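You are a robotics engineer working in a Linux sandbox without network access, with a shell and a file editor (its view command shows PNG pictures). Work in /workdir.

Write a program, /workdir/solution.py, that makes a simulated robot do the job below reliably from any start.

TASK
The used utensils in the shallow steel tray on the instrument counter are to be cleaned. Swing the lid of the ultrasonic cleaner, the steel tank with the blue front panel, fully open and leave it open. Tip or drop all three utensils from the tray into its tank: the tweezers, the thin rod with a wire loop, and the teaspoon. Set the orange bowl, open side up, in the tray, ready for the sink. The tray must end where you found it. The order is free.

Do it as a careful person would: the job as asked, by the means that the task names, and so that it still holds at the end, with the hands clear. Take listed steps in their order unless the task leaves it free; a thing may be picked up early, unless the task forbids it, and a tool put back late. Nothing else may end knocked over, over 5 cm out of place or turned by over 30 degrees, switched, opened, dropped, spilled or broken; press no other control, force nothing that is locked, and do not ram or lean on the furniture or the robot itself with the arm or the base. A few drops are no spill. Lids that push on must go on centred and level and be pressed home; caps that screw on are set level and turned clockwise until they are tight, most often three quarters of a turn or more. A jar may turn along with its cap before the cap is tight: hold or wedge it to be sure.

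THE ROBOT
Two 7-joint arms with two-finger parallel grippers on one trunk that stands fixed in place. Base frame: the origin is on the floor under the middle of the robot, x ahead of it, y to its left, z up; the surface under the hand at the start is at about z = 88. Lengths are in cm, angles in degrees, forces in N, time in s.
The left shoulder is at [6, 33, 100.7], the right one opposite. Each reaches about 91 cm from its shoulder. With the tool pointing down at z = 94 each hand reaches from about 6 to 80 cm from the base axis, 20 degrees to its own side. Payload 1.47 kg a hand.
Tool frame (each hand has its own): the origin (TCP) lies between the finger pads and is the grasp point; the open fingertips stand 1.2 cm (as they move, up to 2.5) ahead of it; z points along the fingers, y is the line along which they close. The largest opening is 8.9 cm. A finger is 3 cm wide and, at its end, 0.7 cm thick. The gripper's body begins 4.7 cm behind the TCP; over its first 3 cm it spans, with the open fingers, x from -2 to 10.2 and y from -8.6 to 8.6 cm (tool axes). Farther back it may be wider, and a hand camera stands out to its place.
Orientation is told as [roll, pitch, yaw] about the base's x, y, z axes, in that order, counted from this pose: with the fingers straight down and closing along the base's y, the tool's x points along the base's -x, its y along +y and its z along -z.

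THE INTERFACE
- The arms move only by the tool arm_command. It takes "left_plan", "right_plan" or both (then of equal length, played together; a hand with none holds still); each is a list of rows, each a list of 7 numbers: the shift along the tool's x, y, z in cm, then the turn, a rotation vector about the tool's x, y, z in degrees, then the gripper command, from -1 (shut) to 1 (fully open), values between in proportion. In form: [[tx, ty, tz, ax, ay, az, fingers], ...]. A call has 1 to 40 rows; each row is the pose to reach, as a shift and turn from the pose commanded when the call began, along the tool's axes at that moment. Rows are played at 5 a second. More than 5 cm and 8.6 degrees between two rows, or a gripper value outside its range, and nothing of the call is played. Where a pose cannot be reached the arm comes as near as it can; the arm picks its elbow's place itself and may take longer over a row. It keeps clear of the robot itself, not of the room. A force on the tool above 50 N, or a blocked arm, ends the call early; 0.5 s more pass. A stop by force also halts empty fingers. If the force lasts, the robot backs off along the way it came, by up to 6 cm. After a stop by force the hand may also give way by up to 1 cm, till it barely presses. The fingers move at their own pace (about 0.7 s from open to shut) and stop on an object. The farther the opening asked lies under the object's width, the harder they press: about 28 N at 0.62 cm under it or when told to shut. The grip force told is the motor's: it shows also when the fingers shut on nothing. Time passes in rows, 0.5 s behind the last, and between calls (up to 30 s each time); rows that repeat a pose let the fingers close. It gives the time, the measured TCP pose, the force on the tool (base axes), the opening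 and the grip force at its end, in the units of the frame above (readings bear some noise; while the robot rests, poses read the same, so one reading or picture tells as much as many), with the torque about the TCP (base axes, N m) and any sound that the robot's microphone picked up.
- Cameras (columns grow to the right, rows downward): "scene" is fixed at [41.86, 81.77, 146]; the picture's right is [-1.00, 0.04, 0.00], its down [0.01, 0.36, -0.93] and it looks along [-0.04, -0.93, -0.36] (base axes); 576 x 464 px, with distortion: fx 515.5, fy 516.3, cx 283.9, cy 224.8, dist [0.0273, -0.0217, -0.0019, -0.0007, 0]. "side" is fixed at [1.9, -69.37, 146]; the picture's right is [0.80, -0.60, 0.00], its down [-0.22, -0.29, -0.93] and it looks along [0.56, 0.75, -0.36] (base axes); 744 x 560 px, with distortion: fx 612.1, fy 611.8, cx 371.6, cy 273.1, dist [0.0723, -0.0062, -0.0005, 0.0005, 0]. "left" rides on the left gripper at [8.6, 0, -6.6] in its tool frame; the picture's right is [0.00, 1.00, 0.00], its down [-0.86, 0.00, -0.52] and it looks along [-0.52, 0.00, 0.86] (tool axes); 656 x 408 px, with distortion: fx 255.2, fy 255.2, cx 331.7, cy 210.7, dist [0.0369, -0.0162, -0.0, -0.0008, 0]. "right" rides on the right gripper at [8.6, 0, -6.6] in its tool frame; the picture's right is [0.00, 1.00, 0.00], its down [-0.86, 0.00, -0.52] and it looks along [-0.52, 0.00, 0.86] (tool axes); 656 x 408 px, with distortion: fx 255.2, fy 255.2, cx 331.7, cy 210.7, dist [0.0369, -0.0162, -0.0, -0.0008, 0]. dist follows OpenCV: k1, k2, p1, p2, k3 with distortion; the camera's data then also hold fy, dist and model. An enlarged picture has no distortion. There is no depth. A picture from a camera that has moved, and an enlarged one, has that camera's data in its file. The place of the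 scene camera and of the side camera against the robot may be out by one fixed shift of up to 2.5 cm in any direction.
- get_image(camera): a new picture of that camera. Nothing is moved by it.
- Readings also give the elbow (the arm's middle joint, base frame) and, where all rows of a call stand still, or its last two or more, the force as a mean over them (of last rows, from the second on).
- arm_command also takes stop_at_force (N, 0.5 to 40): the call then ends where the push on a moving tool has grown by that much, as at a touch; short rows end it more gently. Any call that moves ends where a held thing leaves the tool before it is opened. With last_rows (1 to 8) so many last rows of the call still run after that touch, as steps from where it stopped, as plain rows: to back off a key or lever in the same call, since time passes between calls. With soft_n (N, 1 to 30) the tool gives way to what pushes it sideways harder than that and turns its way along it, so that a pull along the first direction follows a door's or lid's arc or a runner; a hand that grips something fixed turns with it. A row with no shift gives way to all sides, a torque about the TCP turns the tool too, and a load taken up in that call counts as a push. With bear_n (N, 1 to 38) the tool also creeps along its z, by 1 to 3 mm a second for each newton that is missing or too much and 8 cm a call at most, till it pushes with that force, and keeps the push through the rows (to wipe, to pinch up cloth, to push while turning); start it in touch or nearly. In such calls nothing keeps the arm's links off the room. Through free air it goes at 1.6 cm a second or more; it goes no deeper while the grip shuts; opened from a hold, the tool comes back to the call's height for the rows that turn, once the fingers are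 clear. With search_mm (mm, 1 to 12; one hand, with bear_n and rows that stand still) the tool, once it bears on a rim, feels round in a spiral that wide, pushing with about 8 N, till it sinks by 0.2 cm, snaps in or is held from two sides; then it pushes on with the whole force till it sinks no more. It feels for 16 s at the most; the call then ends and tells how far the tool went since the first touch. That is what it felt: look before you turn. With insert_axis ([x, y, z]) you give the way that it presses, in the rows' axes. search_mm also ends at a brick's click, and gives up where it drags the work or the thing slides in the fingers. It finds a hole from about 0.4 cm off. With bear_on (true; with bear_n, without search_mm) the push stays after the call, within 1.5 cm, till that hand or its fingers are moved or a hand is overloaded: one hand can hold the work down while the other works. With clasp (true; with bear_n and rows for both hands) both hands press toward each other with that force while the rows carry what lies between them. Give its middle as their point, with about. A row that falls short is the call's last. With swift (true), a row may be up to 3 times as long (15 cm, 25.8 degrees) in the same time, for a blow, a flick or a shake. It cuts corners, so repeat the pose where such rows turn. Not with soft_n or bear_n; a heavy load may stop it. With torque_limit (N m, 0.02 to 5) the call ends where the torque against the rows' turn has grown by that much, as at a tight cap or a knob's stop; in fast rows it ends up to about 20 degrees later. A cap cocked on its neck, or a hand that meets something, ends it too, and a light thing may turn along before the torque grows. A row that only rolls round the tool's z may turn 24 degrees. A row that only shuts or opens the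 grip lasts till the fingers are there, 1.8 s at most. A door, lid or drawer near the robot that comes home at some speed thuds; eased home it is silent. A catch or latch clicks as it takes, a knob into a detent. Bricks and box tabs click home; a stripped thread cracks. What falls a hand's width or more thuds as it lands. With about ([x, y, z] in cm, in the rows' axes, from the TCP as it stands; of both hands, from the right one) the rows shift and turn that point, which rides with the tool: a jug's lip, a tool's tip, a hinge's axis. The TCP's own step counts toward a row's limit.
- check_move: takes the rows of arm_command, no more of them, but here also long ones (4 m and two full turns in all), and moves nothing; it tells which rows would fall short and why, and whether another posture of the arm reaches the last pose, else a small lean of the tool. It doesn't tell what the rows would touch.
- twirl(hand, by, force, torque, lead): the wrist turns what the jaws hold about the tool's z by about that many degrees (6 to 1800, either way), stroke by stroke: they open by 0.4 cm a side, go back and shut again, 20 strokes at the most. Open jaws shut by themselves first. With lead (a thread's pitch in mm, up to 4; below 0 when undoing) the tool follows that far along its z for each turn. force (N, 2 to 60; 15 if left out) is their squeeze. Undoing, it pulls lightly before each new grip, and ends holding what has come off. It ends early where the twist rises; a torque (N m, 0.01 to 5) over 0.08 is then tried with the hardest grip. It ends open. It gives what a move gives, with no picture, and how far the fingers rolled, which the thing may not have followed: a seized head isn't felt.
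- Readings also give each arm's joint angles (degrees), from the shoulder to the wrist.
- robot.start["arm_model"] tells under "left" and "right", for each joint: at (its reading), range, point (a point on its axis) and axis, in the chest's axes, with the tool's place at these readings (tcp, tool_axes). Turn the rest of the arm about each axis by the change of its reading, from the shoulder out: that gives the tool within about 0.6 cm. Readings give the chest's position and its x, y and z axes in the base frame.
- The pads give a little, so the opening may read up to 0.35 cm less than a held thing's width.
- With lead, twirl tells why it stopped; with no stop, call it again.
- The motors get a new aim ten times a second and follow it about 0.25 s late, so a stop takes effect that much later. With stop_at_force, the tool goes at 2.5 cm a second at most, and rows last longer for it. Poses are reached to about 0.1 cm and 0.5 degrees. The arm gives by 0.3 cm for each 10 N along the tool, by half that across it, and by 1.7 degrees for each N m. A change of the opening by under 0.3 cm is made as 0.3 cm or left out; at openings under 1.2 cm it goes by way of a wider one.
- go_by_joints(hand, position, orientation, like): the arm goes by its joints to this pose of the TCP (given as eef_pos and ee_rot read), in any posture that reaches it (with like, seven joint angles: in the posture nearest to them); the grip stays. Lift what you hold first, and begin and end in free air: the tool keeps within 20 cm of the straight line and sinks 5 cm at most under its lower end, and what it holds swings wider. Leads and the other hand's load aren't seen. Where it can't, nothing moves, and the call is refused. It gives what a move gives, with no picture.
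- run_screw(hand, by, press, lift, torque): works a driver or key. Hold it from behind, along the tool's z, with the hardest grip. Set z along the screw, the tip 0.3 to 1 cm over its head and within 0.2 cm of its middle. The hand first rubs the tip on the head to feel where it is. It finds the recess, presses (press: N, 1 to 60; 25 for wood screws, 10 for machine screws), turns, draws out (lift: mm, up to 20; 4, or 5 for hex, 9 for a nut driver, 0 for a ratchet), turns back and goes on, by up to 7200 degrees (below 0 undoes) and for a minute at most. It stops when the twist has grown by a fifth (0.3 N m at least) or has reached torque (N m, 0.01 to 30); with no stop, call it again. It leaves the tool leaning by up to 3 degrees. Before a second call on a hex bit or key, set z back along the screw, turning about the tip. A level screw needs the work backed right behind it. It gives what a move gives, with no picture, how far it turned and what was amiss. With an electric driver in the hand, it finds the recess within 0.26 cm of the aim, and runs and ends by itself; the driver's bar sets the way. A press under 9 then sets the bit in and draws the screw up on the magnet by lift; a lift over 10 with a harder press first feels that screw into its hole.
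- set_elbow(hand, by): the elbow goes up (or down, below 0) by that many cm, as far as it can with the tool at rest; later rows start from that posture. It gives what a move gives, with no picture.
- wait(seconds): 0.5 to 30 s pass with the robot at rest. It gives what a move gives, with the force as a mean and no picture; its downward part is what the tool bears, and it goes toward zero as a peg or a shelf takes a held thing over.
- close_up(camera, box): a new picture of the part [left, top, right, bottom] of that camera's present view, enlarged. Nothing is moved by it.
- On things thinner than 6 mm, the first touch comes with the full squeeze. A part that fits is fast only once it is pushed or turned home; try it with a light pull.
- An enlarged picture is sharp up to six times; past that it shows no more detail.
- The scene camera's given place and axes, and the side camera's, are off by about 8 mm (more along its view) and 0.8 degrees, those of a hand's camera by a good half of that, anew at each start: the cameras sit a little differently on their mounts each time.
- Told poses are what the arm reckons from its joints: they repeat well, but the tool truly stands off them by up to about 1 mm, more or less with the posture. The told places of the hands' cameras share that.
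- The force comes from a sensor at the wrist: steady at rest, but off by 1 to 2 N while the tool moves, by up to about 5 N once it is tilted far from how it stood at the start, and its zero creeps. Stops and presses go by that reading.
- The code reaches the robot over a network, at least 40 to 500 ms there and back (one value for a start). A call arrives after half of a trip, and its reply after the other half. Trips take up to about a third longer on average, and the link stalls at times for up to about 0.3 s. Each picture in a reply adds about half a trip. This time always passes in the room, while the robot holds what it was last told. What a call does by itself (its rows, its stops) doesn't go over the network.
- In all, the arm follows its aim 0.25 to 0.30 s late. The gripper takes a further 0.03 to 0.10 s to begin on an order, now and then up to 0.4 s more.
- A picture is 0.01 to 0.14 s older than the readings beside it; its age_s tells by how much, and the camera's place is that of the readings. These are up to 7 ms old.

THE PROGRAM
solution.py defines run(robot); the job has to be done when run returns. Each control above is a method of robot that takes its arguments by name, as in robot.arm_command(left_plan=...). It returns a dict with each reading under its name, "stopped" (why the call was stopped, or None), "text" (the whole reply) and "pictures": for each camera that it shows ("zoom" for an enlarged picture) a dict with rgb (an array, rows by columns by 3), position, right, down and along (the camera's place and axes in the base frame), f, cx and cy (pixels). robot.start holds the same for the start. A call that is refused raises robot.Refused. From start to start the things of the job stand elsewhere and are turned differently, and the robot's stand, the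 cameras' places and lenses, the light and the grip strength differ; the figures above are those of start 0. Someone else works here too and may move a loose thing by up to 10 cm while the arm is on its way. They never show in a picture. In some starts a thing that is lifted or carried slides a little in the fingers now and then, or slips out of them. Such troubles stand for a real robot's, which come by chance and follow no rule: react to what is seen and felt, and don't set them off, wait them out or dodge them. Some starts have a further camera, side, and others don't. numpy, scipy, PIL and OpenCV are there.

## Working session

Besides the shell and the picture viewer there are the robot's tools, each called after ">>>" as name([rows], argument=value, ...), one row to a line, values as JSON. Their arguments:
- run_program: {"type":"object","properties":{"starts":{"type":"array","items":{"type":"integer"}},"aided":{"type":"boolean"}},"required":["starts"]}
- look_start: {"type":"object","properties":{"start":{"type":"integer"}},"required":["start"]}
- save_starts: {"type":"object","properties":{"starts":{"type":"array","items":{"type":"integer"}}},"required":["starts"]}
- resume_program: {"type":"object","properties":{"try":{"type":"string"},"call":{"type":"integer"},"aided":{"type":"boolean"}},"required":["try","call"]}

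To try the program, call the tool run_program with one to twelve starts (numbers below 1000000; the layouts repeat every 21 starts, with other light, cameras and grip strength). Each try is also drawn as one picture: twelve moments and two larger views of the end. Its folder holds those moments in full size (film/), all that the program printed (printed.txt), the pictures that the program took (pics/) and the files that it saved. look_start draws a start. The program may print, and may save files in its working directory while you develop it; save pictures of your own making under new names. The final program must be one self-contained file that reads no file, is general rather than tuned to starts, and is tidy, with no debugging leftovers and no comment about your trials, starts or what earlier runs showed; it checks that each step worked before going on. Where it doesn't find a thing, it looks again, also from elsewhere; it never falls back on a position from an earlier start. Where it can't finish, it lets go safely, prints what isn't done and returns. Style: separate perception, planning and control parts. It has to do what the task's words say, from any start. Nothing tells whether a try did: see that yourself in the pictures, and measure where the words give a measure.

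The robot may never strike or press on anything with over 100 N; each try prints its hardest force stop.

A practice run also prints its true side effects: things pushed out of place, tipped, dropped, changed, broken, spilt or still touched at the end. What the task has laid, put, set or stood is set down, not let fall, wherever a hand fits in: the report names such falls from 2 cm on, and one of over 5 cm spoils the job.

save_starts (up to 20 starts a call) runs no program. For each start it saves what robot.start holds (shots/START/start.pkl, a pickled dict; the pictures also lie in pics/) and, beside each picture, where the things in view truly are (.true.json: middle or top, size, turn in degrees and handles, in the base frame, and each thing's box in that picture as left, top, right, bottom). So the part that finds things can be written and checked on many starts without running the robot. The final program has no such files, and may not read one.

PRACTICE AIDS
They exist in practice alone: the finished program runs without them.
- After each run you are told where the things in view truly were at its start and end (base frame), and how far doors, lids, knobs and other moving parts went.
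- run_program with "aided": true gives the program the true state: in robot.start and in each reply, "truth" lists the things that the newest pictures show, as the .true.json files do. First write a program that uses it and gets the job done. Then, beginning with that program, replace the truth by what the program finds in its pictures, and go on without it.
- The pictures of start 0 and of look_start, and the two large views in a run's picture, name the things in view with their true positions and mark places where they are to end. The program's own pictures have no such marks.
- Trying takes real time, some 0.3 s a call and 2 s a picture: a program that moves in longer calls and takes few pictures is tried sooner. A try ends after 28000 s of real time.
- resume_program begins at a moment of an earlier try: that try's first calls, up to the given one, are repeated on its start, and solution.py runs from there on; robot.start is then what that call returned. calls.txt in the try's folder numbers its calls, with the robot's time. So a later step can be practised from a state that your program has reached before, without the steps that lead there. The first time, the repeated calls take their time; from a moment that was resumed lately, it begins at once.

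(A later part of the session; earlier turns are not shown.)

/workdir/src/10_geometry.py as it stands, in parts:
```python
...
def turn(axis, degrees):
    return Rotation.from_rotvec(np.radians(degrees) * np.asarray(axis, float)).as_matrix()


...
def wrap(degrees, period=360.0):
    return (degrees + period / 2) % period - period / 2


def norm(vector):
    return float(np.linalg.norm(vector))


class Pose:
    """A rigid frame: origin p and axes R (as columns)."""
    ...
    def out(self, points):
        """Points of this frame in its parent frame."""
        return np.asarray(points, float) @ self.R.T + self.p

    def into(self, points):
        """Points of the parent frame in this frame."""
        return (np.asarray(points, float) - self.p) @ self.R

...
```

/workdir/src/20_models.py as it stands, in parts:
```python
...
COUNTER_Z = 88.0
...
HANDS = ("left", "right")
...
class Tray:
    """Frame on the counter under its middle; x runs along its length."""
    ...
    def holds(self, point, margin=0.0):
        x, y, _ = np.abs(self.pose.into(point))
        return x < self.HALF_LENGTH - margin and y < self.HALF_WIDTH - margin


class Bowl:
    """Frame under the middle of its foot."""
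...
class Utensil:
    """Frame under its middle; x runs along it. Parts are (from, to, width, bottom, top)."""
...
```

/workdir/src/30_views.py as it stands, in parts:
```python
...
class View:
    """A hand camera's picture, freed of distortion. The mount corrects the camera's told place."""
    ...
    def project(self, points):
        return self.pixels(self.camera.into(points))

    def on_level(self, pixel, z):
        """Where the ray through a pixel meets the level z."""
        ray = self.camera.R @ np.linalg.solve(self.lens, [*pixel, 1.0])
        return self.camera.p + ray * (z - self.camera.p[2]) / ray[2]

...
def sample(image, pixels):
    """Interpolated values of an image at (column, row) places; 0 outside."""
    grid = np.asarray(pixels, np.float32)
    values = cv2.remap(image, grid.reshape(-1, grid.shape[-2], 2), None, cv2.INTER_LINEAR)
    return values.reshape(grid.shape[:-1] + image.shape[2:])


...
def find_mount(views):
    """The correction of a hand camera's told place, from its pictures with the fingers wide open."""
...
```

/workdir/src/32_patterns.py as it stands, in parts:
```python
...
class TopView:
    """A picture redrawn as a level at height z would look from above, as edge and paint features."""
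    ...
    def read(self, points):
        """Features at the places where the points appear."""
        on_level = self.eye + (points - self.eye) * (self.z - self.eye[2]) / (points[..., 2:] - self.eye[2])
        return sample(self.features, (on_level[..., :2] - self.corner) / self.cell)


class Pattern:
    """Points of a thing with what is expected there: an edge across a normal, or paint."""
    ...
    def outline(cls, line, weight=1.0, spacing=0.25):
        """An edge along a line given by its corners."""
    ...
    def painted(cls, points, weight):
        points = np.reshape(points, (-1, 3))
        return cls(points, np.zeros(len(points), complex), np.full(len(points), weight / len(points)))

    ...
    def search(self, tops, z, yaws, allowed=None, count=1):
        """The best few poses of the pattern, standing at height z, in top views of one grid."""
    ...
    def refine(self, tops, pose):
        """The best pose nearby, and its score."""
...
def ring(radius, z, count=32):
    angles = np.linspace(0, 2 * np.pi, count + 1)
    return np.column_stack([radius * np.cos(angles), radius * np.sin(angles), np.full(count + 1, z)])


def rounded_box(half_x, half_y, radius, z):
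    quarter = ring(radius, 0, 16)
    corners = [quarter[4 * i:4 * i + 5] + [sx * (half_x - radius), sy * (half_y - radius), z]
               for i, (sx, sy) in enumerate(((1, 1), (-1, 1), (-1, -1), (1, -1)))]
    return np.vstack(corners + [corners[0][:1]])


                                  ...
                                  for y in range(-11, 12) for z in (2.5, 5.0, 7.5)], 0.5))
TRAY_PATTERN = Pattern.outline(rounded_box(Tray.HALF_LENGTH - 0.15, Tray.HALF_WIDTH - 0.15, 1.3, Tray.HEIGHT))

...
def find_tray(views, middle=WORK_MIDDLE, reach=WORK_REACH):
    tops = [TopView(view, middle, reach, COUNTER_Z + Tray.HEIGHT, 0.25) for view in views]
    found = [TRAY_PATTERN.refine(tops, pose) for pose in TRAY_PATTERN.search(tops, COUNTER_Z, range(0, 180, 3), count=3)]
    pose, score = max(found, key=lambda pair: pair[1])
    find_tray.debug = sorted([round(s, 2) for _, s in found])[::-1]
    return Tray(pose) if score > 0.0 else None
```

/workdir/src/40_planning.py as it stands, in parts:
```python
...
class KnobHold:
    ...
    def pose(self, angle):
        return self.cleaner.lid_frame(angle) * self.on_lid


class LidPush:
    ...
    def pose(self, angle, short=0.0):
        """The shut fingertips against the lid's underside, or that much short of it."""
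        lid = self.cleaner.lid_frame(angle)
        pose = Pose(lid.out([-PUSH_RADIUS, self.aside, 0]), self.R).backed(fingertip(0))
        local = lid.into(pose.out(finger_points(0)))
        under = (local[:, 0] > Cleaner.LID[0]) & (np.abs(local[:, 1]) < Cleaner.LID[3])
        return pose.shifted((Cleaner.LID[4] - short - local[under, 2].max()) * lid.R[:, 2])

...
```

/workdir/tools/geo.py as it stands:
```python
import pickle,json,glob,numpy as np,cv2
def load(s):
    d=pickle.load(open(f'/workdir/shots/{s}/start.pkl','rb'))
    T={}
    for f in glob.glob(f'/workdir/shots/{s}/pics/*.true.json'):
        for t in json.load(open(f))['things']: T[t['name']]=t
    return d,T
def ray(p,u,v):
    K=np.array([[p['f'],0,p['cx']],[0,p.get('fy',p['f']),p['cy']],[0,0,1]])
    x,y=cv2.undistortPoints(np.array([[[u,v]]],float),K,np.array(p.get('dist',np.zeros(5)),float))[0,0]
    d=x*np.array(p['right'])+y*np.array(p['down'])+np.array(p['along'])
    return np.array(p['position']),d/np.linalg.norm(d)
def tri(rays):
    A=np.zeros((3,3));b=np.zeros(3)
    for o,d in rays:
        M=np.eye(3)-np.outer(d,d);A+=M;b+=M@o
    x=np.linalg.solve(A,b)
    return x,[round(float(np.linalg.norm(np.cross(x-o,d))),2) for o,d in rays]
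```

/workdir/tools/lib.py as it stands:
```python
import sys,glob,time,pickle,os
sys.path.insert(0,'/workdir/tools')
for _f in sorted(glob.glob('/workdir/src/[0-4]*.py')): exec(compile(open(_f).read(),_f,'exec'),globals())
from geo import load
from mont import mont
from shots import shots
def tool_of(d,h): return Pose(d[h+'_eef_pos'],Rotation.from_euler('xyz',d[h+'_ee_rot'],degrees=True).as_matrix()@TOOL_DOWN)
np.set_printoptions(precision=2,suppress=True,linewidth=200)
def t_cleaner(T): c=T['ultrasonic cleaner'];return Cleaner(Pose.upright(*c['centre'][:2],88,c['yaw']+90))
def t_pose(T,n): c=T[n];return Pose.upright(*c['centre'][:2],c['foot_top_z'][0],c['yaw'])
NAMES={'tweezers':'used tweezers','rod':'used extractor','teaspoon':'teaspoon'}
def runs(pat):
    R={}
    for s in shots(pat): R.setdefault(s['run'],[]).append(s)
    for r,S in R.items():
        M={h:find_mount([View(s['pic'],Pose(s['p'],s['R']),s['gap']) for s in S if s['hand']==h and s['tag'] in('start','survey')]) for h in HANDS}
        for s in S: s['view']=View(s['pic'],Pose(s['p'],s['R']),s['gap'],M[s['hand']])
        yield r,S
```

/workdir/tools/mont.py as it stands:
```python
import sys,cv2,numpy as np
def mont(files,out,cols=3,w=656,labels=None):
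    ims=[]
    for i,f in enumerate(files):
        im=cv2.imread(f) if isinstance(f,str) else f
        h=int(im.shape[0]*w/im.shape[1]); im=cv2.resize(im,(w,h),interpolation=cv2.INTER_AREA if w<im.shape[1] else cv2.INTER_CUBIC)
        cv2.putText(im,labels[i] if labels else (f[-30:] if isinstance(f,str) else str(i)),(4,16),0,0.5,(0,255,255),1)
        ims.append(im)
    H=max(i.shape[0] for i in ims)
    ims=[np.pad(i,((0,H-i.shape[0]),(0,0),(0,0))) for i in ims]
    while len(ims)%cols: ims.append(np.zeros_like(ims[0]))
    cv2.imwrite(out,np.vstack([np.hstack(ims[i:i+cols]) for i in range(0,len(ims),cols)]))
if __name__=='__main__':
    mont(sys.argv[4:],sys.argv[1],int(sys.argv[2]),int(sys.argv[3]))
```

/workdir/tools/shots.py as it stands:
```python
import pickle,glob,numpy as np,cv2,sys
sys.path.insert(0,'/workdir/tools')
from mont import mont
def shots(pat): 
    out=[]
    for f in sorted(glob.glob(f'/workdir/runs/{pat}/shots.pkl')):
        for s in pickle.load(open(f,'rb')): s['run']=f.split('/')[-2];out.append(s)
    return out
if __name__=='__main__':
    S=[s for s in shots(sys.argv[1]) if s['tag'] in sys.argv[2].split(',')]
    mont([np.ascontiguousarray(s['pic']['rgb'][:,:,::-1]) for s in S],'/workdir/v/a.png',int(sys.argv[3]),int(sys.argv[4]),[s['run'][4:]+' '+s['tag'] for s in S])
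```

View /workdir/v/a.png

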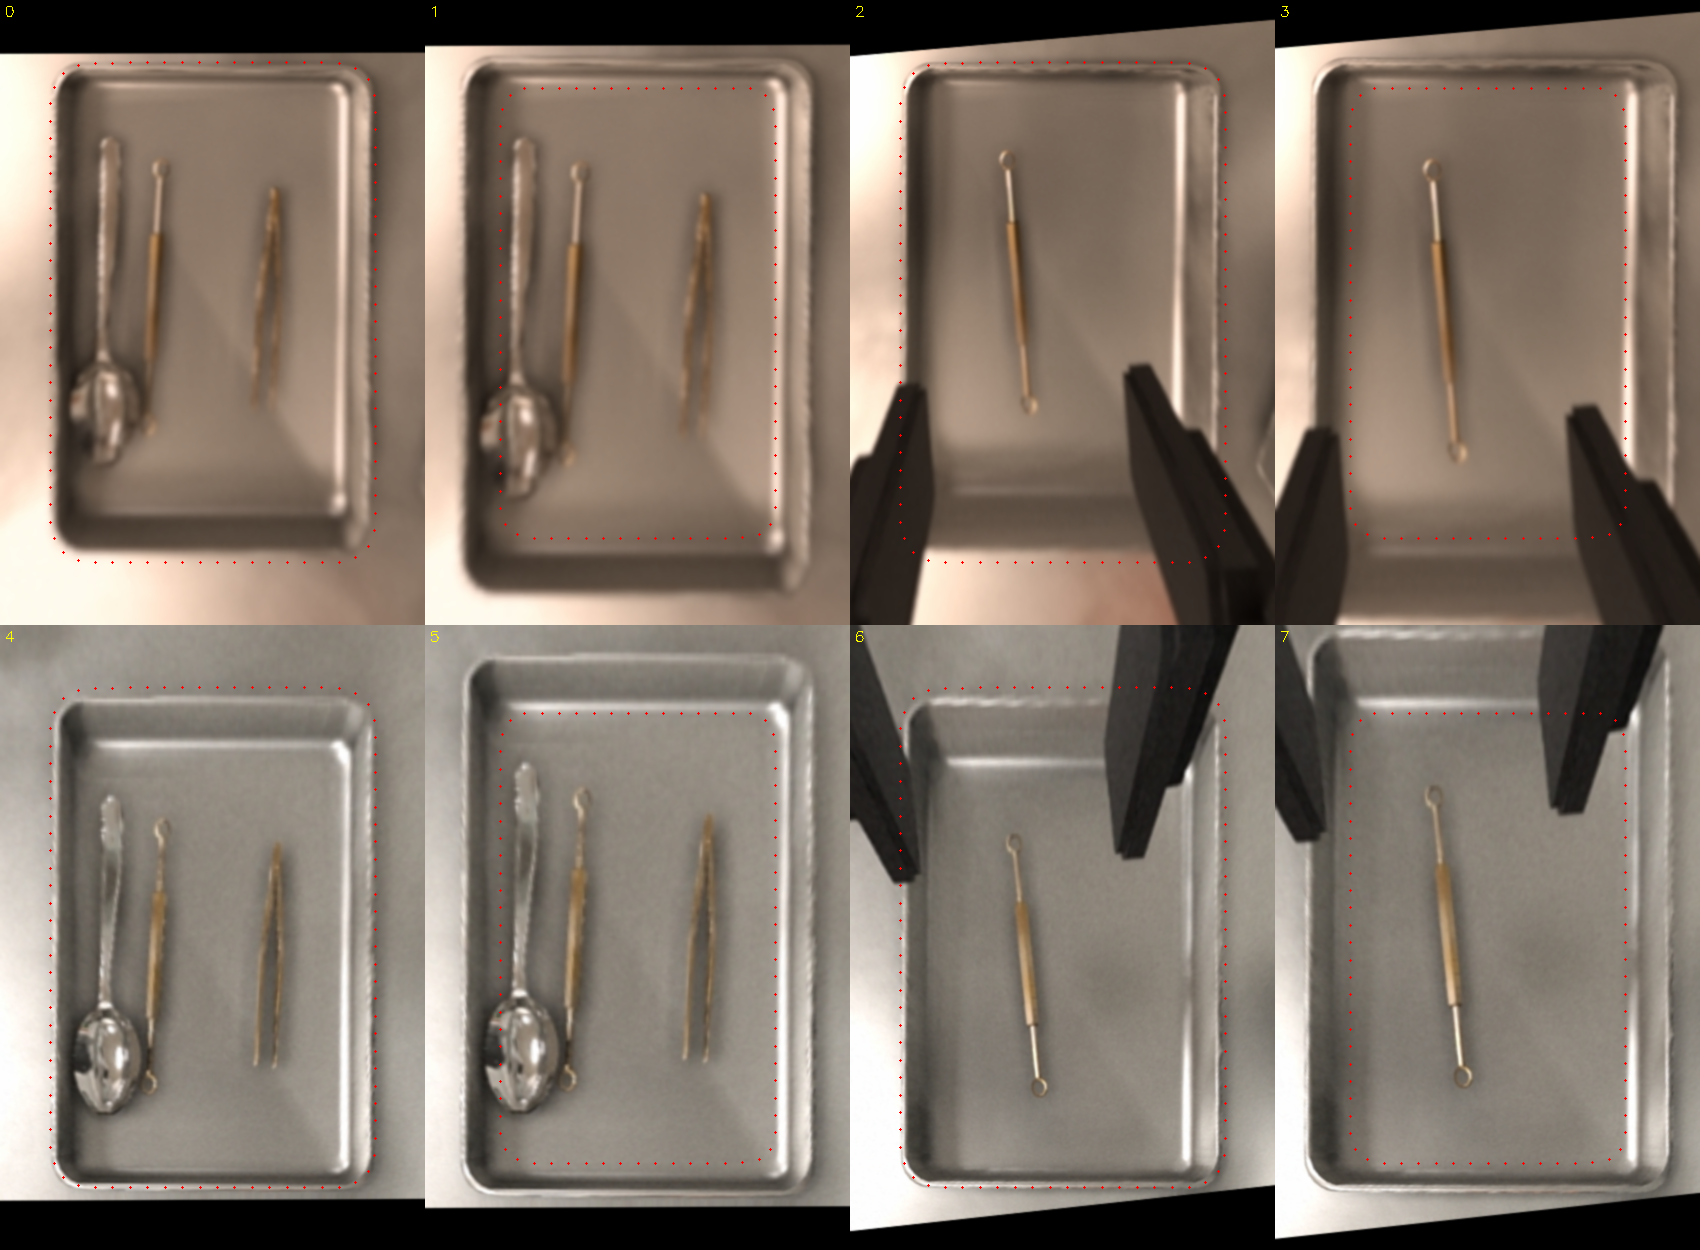

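```bash
cd /workdir && python - <<'E'
s=open('src/32_patterns.py').read()
s=s.replace("TRAY_PATTERN = Pattern.outline(rounded_box(Tray.HALF_LENGTH - 0.15, Tray.HALF_WIDTH - 0.15, 1.3, Tray.HEIGHT))",
"TRAY_PATTERN = (Pattern.outline(rounded_box(9.7, 6.25, 1.2, Tray.HEIGHT), 0.7)\n                + Pattern.outline(rounded_box(9.35, 5.85, 0.9, Tray.FLOOR + 0.1), 0.3))")
open('src/32_patterns.py','w').write(s)
E
cat > src/34_utensils.py <<'E'


# ---- The utensils --------------------------------------------------------------------

def mirrored(line):
    return np.array(line, float) * [1, -1, 1]


def both_sides(line, weight):
    return Pattern.outline(line, weight / 2, 0.15) + Pattern.outline(mirrored(line), weight / 2, 0.15)


def stripes(line, weight):
    points = Pattern.outline(line, spacing=0.15).points
    return Pattern.painted([points, mirrored(points)], weight)


def utensil_patterns():
    blade = [(-4.8, 0.1, 0.4), (-1.0, 0.38, 0.4), (4.8, 0.42, 0.4)]
    tweezers = (stripes(blade, 0.75) + stripes([(-4.8, 0.8, 0.4), (4.8, 1.15, 0.4)], -0.5)
                + stripes([(5.2, 0.3, 0.4), (6.2, 0.3, 0.4)], -0.1) + stripes([(-5.2, 0, 0.4), (-6.2, 0, 0.4)], -0.1)
                + both_sides(np.add(blade, [0, 0.12, 0]), 0.4))
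    rod = (stripes([(-2.9, 0.12, 0.35), (2.9, 0.12, 0.35)], 0.55) + stripes([(-5.0, 0.7, 0.3), (5.0, 0.7, 0.3)], -0.5)
           + both_sides([(-3.0, 0.3, 0.3), (3.0, 0.3, 0.3)], 0.15))
    for end in (-1, 1):
        rod += (both_sides([(3.1 * end, 0.12, 0.3), (5.2 * end, 0.12, 0.3)], 0.08)
                + stripes([(3.3 * end, 0.35, 0.3), (5.0 * end, 0.35, 0.3)], -0.08)
                + Pattern.outline(ring(0.4, 0.3, 12) + [5.6 * end, 0, 0], 0.1, 0.15))
    handle = [(-6.9, 0.38, 0.15), (-4.5, 0.4, 0.3), (-2.5, 0.34, 0.65), (-0.6, 0.26, 1.05), (1.6, 0.22, 1.3)]
    scoop = ring(1.0, 0) * [2.45, 1.42, 0] + [4.55, 0, 1.05]
    teaspoon = (both_sides(handle, 0.4) + Pattern.outline(scoop, 0.7, 0.15)
                + stripes(np.multiply(handle, [1, 0, 1]), -0.4))
    return {"tweezers": tweezers, "rod": rod, "teaspoon": teaspoon}


UTENSIL_PATTERNS = utensil_patterns()
UTENSIL_LEVEL = {"tweezers": 0.4, "rod": 0.3, "teaspoon": 0.9}
UTENSIL_SCORE = {"tweezers": 0.0, "rod": 0.0, "teaspoon": 0.0}


def utensil_candidates(kind, views, middle, reach, z, yaws, allowed=None):
    """Likely poses of a utensil that lies on the level z, with their scores."""
    pattern = UTENSIL_PATTERNS[kind]
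    tops = [TopView(view, middle, reach, z + UTENSIL_LEVEL[kind], 0.1, brass_paint) for view in views]
    found = (pattern.refine(tops, pose) for pose in pattern.search(tops, z, yaws, allowed, count=6))
    return sorted(((score, Utensil(kind, pose)) for pose, score in found if score > UTENSIL_SCORE[kind]),
                  key=lambda pair: -pair[0])
E
cat > /tmp/ev.py <<'E'
exec(open('/workdir/tools/lib.py').read())
t=time.time()
for r,S in runs(sys.argv[1]):
    for s in S:
        if s['tag'] not in('tray','prepinch'): continue
        tt=t_pose(s['truth'],'used instrument tray');v=s['view'];tr=find_tray([v],tt.p,18);out=f"{r[4:]} {s['tag'][:4]} tray {(v.tool.R.T@(tr.pose.p-tt.p))[:2]} {find_tray.debug[0]:.2f}"
        for k,n in NAMES.items():
            tp=t_pose(s['truth'],n);C=utensil_candidates(k,[v],tt.p,13,88.4,range(0,180 if k=='rod' else 360,3),lambda p:Tray(tt).holds(p.p,0.5))
            good=[c for c in C if norm(c[1].pose.p-tp.p)<1.0];bad=[c for c in C if norm(c[1].pose.p-tp.p)>=1.0]
            out+=f" | {k[:3]} "+(f"{good[0][0]:.2f} {(v.tool.R.T@(good[0][1].pose.p-tp.p))[:2]} {wrap(good[0][1].pose.yaw-tp.yaw,180):.0f}" if good else ('MISS' if tp.p[2]<92 else '-'))+(f" ({bad[0][0]:.2f})" if bad else '')
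        print(out)
print(time.time()-t)
E
python /tmp/ev.py '010*'
```

```text
start21 tray tray [-0.14  0.15] 0.83 | twe 0.79 [0.01 0.02] 0 (0.55) | rod 0.74 [-0.02  0.08] -2 (0.53) | tea 0.77 [0.11 0.06] -1 (0.65)
start21 prep tray [-0.09  0.24] 0.65 | twe 0.79 [0.05 0.03] -0 (0.66) | rod 0.88 [-0.05  0.01] -1 (0.47) | tea 0.78 [0.68 0.06] 5 (0.62)
start21 tray tray [-0.25  0.12] 0.80 | twe 1.02 [0.06 0.07] 0 (0.59) | rod 0.78 [ 0.   -0.06] -0 (0.63) | tea 0.80 [0.32 0.  ] -1 (0.66)
start21 prep tray [0.18 0.17] 0.76 | twe 0.88 [0.05 0.01] -1 (0.66) | rod 0.78 [ 0.11 -0.14] -0 (0.67) | tea 0.82 [ 0.63 -0.02] 7 (0.65)
start21 tray tray [-0.27  0.06] 0.80 | twe 1.00 [-0.08 -0.08] -0 (0.59) | rod 0.76 [-0.01 -0.02] -0 (0.61) | tea 0.76 [0.24 0.01] -1 (0.65)
start21 prep tray [0.13 0.17] 0.74 | twe 0.90 [-0.11  0.06] 0 (0.68) | rod 0.79 [ 0.11 -0.06] -1 (0.65) | tea 0.80 [0.55 0.03] 7 (0.62)
start21 tray tray [-0.26  0.12] 0.81 | twe 0.93 [-0.03 -0.02] 0 (0.60) | rod 0.80 [-0.01 -0.02] -1 (0.57) | tea 0.71 [ 0.33 -0.36] -6 (0.66)
start21 prep tray [0.11 0.18] 0.76 | twe 0.86 [-0.25  0.01] -1 (0.64) | rod 0.74 [ 0.12 -0.12] -1 (0.62) | tea 0.78 [ 0.67 -0.11] 7 (0.67)
start21 tray tray [-0.3  0.2] 0.79 | twe 0.86 [-0.09 -0.07] 0 (0.62) | rod 0.78 [-0.02 -0.  ] -1 (0.60) | tea 0.75 [0.09 0.04] -0 (0.65)
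start21 prep tray [-0.07  0.24] 0.64 | twe 0.76 [ 0.12 -0.12] -2 (0.73) | rod 0.84 [0.12 0.  ] -1 (0.68) | tea 0.70 [0.14 0.11] -0 (0.59)
start21 tray tray [-0.08  0.12] 0.81 | twe 0.73 [ 0.01 -0.11] -0 (0.62) | rod 0.81 [ 0.07 -0.  ] -1 (0.51) | tea 0.78 [0.2  0.05] -1 (0.65)
start21 prep tray [ 1.95 -0.01] 0.54 | twe 0.81 [ 0.05 -0.04] -1 (0.63) | rod 0.84 [-0.01  0.02] -1 (0.67) | tea 0.74 [ 0.59 -0.1 ] 3 (0.66)
start21 tray tray [-0.26  0.1 ] 0.78 | twe 0.85 [-0.01 -0.01] -1 (0.58) | rod 0.78 [-0.02 -0.04] -1 (0.55) | tea 0.72 [ 0.5  -0.19] 4 (0.59)
start24 tray tray [ 0.09 -0.  ] 0.73 | twe 0.70 [-0.2   0.02] 1 (0.55) | rod 0.76 [0.09 0.02] -1 (0.46) | tea 0.68 [-0.16  0.73] -1 (0.64)
start24 prep tray [0.04 0.  ] 0.67 | twe 0.78 [-0.12 -0.02] 1 (0.61) | rod 0.93 [ 0.02 -0.05] 1 (0.49) | tea 0.54 [-0.36 -0.02] 6 (0.59)
start24 tray tray [ 0.05 -0.  ] 0.76 | twe - (0.56) | rod 0.78 [0.09 0.02] -1 (0.47) | tea 0.71 [-0.15  0.77] -1 (0.68)
start24 prep tray [ 0.06 -0.  ] 0.72 | twe - (0.51) | rod 0.75 [0.1  0.04] -1 (0.46) | tea 0.62 [-0.5   0.62] -2 (0.63)
start24 tray tray [ 0.05 -0.  ] 0.80 | twe - (0.56) | rod 0.80 [0.12 0.08] 0 (0.52) | tea - (0.66)
start24 prep tray [ 0.05 -0.01] 0.72 | twe - (0.59) | rod 0.84 [0.12 0.06] 0 (0.33) | tea - (0.59)
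start24 tray tray [ 0.03 -0.  ] 0.79 | twe - (0.55) | rod 0.80 [0.1  0.03] -0 (0.50) | tea - (0.65)
start24 prep tray [ 0.04 -0.01] 0.71 | twe - (0.59) | rod 0.84 [0.15 0.02] -0 (0.49) | tea - (0.59)
start24 tray tray [ 0.05 -0.  ] 0.82 | twe - (0.37) | rod - (0.37) | tea - (0.67)
start28 tray tray [-0.14  0.  ] 0.82 | twe 0.68 [ 0.09 -0.03] -0 (0.46) | rod 0.62 [-0.04 -0.08] 2 (0.57) | tea 0.69 [-0.02 -0.  ] -0 (0.57)
start39 tray tray [-0.03  0.17] 0.80 | twe 0.73 [0.27 0.07] 1 (0.50) | rod 0.69 [0.17 0.07] -2 (0.47) | tea 0.72 [0.21 0.05] 0 (0.61)
start39 prep tray [0.02 0.25] 0.63 | twe 0.77 [0.15 0.03] 0 (0.62) | rod 0.87 [-0.01  0.02] -0 (0.53) | tea 0.79 [-0.15  0.04] 2 (0.61)
start39 tray tray [0.05 0.18] 0.79 | twe - (0.53) | rod 0.71 [0.06 0.12] 0 (0.57) | tea 0.67 [ 0.24 -0.55] -9 (0.62)
start39 prep tray [0.05 0.11] 0.69 | twe - (0.57) | rod 0.82 [0.06 0.  ] -0 (0.53) | tea 0.76 [0.18 0.06] 1 (0.65)
start39 tray tray [0.03 0.18] 0.83 | twe - (0.55) | rod 0.81 [ 0.11 -0.02] -0 (0.41) | tea - (0.57)
start39 prep tray [ 0.45 -0.06] 0.70 | twe - (0.55) | rod 0.85 [ 0.02 -0.08] 0 (0.29) | tea - (0.57)
start39 tray tray [-0.05  0.21] 0.83 | twe - (0.37) | rod - (0.32) | tea - (0.59)
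193.0539584159851
```

```bash
cd /workdir && cat > src/36_bowl.py <<'E'


# ---- The bowl ------------------------------------------------------------------------

BOWL_PROFILE = [(5.72, 5.25), (5.5, 3.8), (4.9, 2.0), (3.9, 0.7), (2.9, 0.0)]      # radius, height
COMPASS = ring(1.0, 0, 48)[:-1, :2]


def orange_patches(view):
    """Outlines (pixels) of the strongly orange patches in a picture."""
    red, green, blue = np.moveaxis(cv2.GaussianBlur(view.rgb, (0, 0), 0.8), 2, 0)
    mask = ((red - blue) / (red + 8) > 0.55) & (green > 0.33 * red) & (green < 0.75 * red)
    mask = cv2.morphologyEx(mask.astype(np.uint8), cv2.MORPH_OPEN, np.ones((5, 5)))
    contours = cv2.findContours(mask, cv2.RETR_EXTERNAL, cv2.CHAIN_APPROX_NONE)[0]
    return [contour[:, 0].astype(float) for contour in contours if cv2.contourArea(contour) > 300]


def bowl_pose(values):
    """From x, y, and optionally the height of the foot and the tilt about x and y."""
    x, y, z, *tilt = np.append(values, [COUNTER_Z, 0, 0][len(values) - 2:])
    return Pose([x, y, z], turn([*tilt, 0], 1.0))


def silhouette_misfit(view, patch):
    """A function that tells by how much (cm) a bowl's outline misses the patch, all around."""
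    extremes = patch[(patch @ COMPASS.T).argmax(axis=0)]
    seen = sample(view.free, extremes + 4 * COMPASS) > 0.99
    extents = np.sum(extremes * COMPASS, axis=1)[seen] + 0.5
    shape = np.vstack([ring(*level, 48) for level in BOWL_PROFILE])

    def misfit(pose):
        scale = view.camera.into(pose.p)[2] / view.lens[0, 0]
        return scale * ((view.project(pose.out(shape)) @ COMPASS[seen].T).max(axis=0) - extents)
    return misfit if seen.mean() > 0.5 else None


def find_bowl(views, level=lambda place: COUNTER_Z):
    """The bowl, if an orange patch has its outline; tilted only where no upright bowl fits."""
    patches = []
    for view in views:
        fits = []
        for patch in orange_patches(view):
            misfit = silhouette_misfit(view, patch)
            if misfit:
                guess = view.on_level(patch.mean(axis=0), COUNTER_Z + Bowl.HEIGHT)
                fit = optimize.least_squares(lambda v: misfit(bowl_pose([*v, level(guess)])), guess[:2], loss="soft_l1", f_scale=0.1)
                fits.append((np.mean(np.abs(fit.fun)), fit.x, misfit))
        patches += [min(fits, key=lambda fit: fit[0])] if fits else []
    find_bowl.debug = [(round(e, 2), x.round(2)) for e, x, _ in patches]
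    return patches
E
cat > /tmp/ev.py <<'E'
exec(open('/workdir/tools/lib.py').read())
D=[]
for s in range(40):
    d,T=load(s);tp=t_pose(T,'orange mask bowl')
    for h in HANDS:
        v=View(d['pictures'][h],tool_of(d,h),8.88);D.append((s,h,View(d['pictures'][h],tool_of(d,h),8.88,find_mount([v])),tp))
for r,S in runs('010*'):
    for s in S:
        if s['tag'] in('survey','entry','pushed','open','bowl','end','bowlgrip'): D.append((r[4:],s['tag'],s['view'],t_pose(s['truth'],'orange mask bowl')))
E=[]
for a,b,v,tp in D:
    P=find_bowl([v],lambda p:tp.p[2])
    e=P and (P[0][0],*(P[0][1]-tp.p[:2]))
    if not P or e[0]>0.12 or norm(e[1:])>0.5 or isinstance(a,str): print(a,b,np.array(e),len(orange_patches(v)))
    if P and e[0]<0.3: E.append((v,tp,P[0]))
print(len(E),np.mean([e[2][0] for e in E]))
def cost(x):
    global BOWL_PROFILE
    BOWL_PROFILE=[(x[0],x[5]),(x[1],3.8),(x[2],2.0),(x[3],0.7),(x[4],0)];R=[]
    for v,tp,(e,p,m) in E:
        pt=min(orange_patches(v),key=lambda c:norm(c.mean(0)-v.project(tp.p+[0,0,4])))
        f=silhouette_misfit(v,pt);R.append(optimize.least_squares(lambda q:f(bowl_pose([*q,tp.p[2]])),p).fun)
    return np.concatenate(R)
r=optimize.least_squares(cost,[5.72,5.5,4.9,3.9,2.9,5.25],loss='soft_l1',f_scale=0.05,diff_step=0.01,max_nfev=6);print(r.x,np.abs(r.fun).mean())
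E
python /tmp/ev.py
```

```text
0 right [ 0.08 -0.41 -0.43] 1
1 right [ 0.14 -0.24 -0.11] 2
4 right [ 0.17 -0.2  -0.38] 2
5 right [ 0.14 -0.29 -0.16] 2
7 right [ 0.84 -0.06 -1.24] 2
10 right [ 0.23 -0.64 -0.39] 2
11 right [ 0.14 -0.41 -0.29] 3
12 right [ 0.55 -0.51 -0.69] 1
14 right [ 0.25 -0.81 -0.54] 2
15 right [ 0.14 -0.05 -0.39] 1
16 right [ 0.07 -0.3  -0.49] 1
17 right [ 0.15 -0.05 -0.12] 2
18 left [ 0.15 -0.11 -0.02] 2
18 right [  1.24 -22.3  -76.3 ] 1
19 right [ 0.14 -0.18 -0.26] 2
20 left [ 0.23  0.16 -0.38] 2
20 right [ 0.1  -0.37 -0.51] 2
21 right [ 0.1  -0.14 -0.76] 2
24 left [ 0.15 -0.29  0.01] 1
24 right [ 0.06 -0.65  0.07] 1
25 right [ 0.11 -0.27 -0.47] 2
27 left [ 0.14 -0.04  0.13] 2
27 right [ 0.17  0.27 -0.04] 2
28 right [ 0.16 -0.15 -0.98] 2
29 right [ 0.07  0.02 -0.51] 3
31 right [ 0.19 -0.21 -0.66] 2
32 right [ 0.09 -0.7   0.16] 3
33 right [ 0.63 -0.9  -0.82] 1
35 right [ 0.13 -0.04 -0.56] 1
36 right [ 0.13 -0.17 -0.17] 2
37 right [ 0.26 -0.25 -0.56] 2
39 right [] 0
start21 survey [ 0.03  0.01 -0.03] 2
start21 survey [0.05 0.07 0.28] 1
start21 entry [ 0.15 -0.04  0.16] 1
start21 pushed [ 2.95 23.57 11.17] 2
start21 open [0.04 0.09 0.39] 1
start24 survey [ 0.09  0.22 -0.31] 2
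start24 survey [ 0.09  0.2  -0.24] 1
start24 entry [ 2.68 24.22 -4.87] 1
start24 pushed [  5.26 -11.78 -59.95] 1
start24 open [ 0.09  0.22 -0.3 ] 2
start24 bowl [ 0.04 -0.02 -0.16] 1
start24 bowlgrip [] 1
start24 end [ 0.1  -0.17 -0.53] 1
start28 survey [ 0.06  0.15 -0.21] 2
start28 survey [ 0.19  0.32 -0.22] 1
start28 entry [ 0.28 -0.07 -0.34] 1
start28 pushed [ 2.39 29.51  5.55] 1
start28 open [ 0.09  0.19 -0.2 ] 1
start39 survey [ 0.09  0.03 -0.31] 3
start39 survey [ 0.13  0.31 -0.22] 1
start39 entry [0.13 0.36 0.11] 1
start39 pushed [0.1  0.37 0.23] 1
start39 open [ 0.14  0.33 -0.25] 1
start39 bowl [ 0.1  -0.   -0.11] 1
start39 bowlgrip [ 0.09 -0.16 -0.18] 1
start39 end [ 0.14 -0.01 -0.1 ] 1
96 0.09815613796450913
[5.71 5.39 4.82 4.02 2.9  5.21] 0.08340449630655955
```

```bash
cd /workdir && cat > /tmp/ev2.py <<'E'
exec(open('/workdir/tools/lib.py').read())
D=[]
for s,h in((10,'right'),(20,'left'),(37,'right'),(27,'left'),(24,'left'),(14,'right')):
    d,T=load(s);tp=t_pose(T,'orange mask bowl')
    v=View(d['pictures'][h],tool_of(d,h),8.88);D.append((s,h,View(d['pictures'][h],tool_of(d,h),8.88,find_mount([v])),tp))
for r,S in runs('010_start[23][489]'):
    for s in S:
        if s['tag'] in('end','bowl'): D.append((r[4:],s['tag'],s['view'],t_pose(s['truth'],'orange mask bowl')))
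ims=[]
for a,b,v,tp in D:
    c=v.project(tp.p+[0,0,4]);R=int(9*255/v.camera.into(tp.p)[2]);k=170/R
    M=np.array([[k,0,170-k*c[0]],[0,k,170-k*c[1]]])
    im=cv2.warpAffine(v.rgb[:,:,::-1].astype(np.uint8),M,(340,340),flags=cv2.INTER_CUBIC)
    for p in orange_patches(v):
        for q in p*k+M[:,2]: cv2.circle(im,tuple(np.rint(q).astype(int)),1,(255,0,0),-1)
    for q in v.project(tp.out(ring(5.72,5.25)))*k+M[:,2]: cv2.circle(im,tuple(np.rint(q).astype(int)),1,(0,255,0),-1)
    ims.append(im);px=v.rgb[int(c[1])-R//3:int(c[1])+R//3,int(c[0])-R//3:int(c[0])+R//3].reshape(-1,3)
    print(a,np.percentile((px[:,0]-px[:,2])/(px[:,0]+8),[2,50,98]),np.percentile(px[:,1]/px[:,0],[2,50,98]))
mont(ims,'v/a.png',5,340)
E
python /tmp/ev2.py
```

```text
10 [0.63 0.69 0.71] [0.54 0.57 0.63]
20 [0.74 0.79 0.83] [0.4  0.47 0.5 ]
37 [0.6  0.7  0.78] [0.48 0.58 0.71]
27 [0.64 0.69 0.73] [0.52 0.58 0.62]
24 [0.72 0.76 0.78] [0.47 0.5  0.53]
14 [0.62 0.71 0.76] [0.5  0.57 0.67]
start24 [0.74 0.77 0.85] [0.36 0.47 0.49]
start24 [0.72 0.76 0.84] [0.38 0.48 0.53]
start39 [0.65 0.69 0.8 ] [0.43 0.57 0.61]
start39 [0.67 0.7  0.8 ] [0.45 0.57 0.6 ]
```

View /workdir/v/a.png

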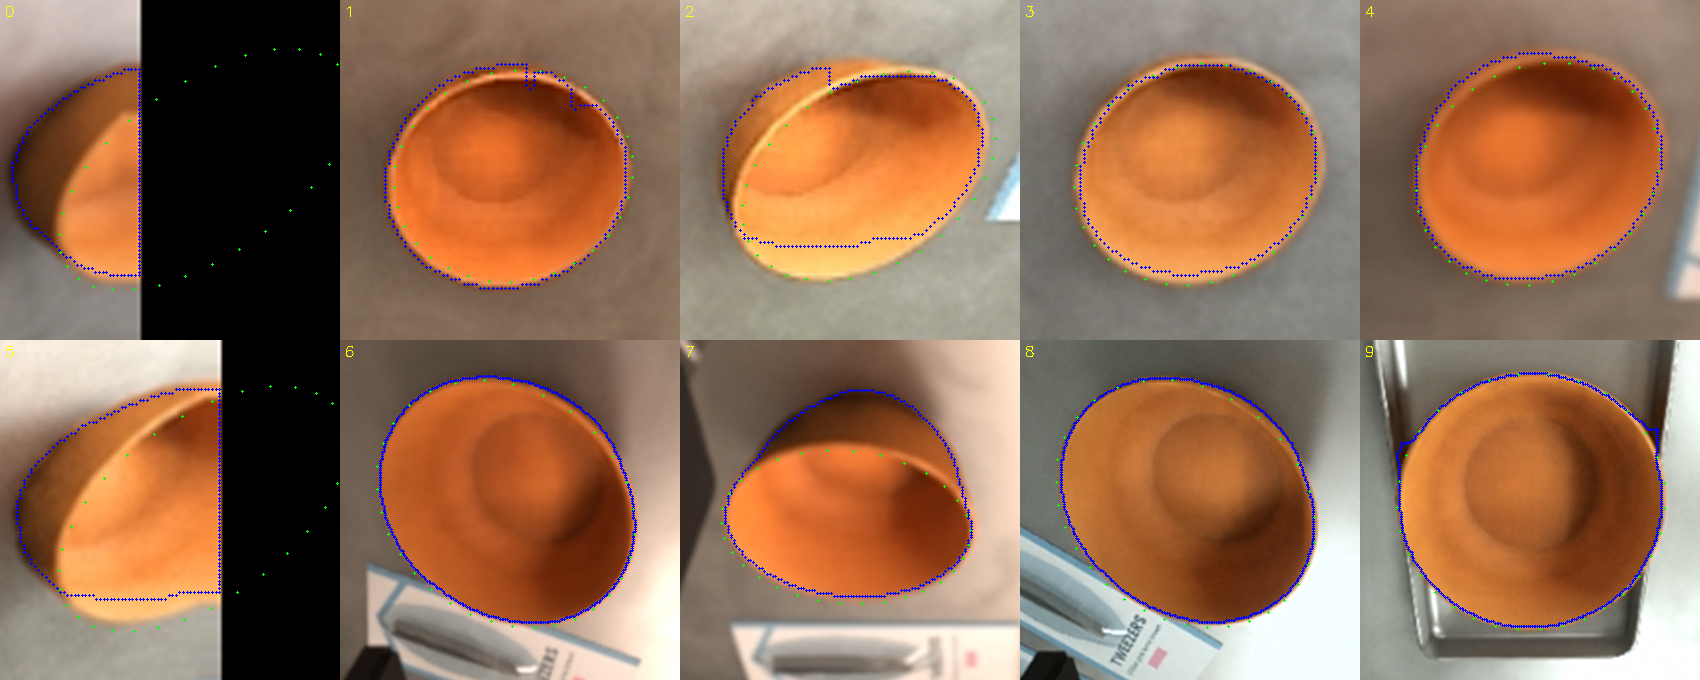

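```bash
cd /workdir && python tools/shots.py '010_start[23][49]' tank,held 4 440
```

```text
(no output)
```

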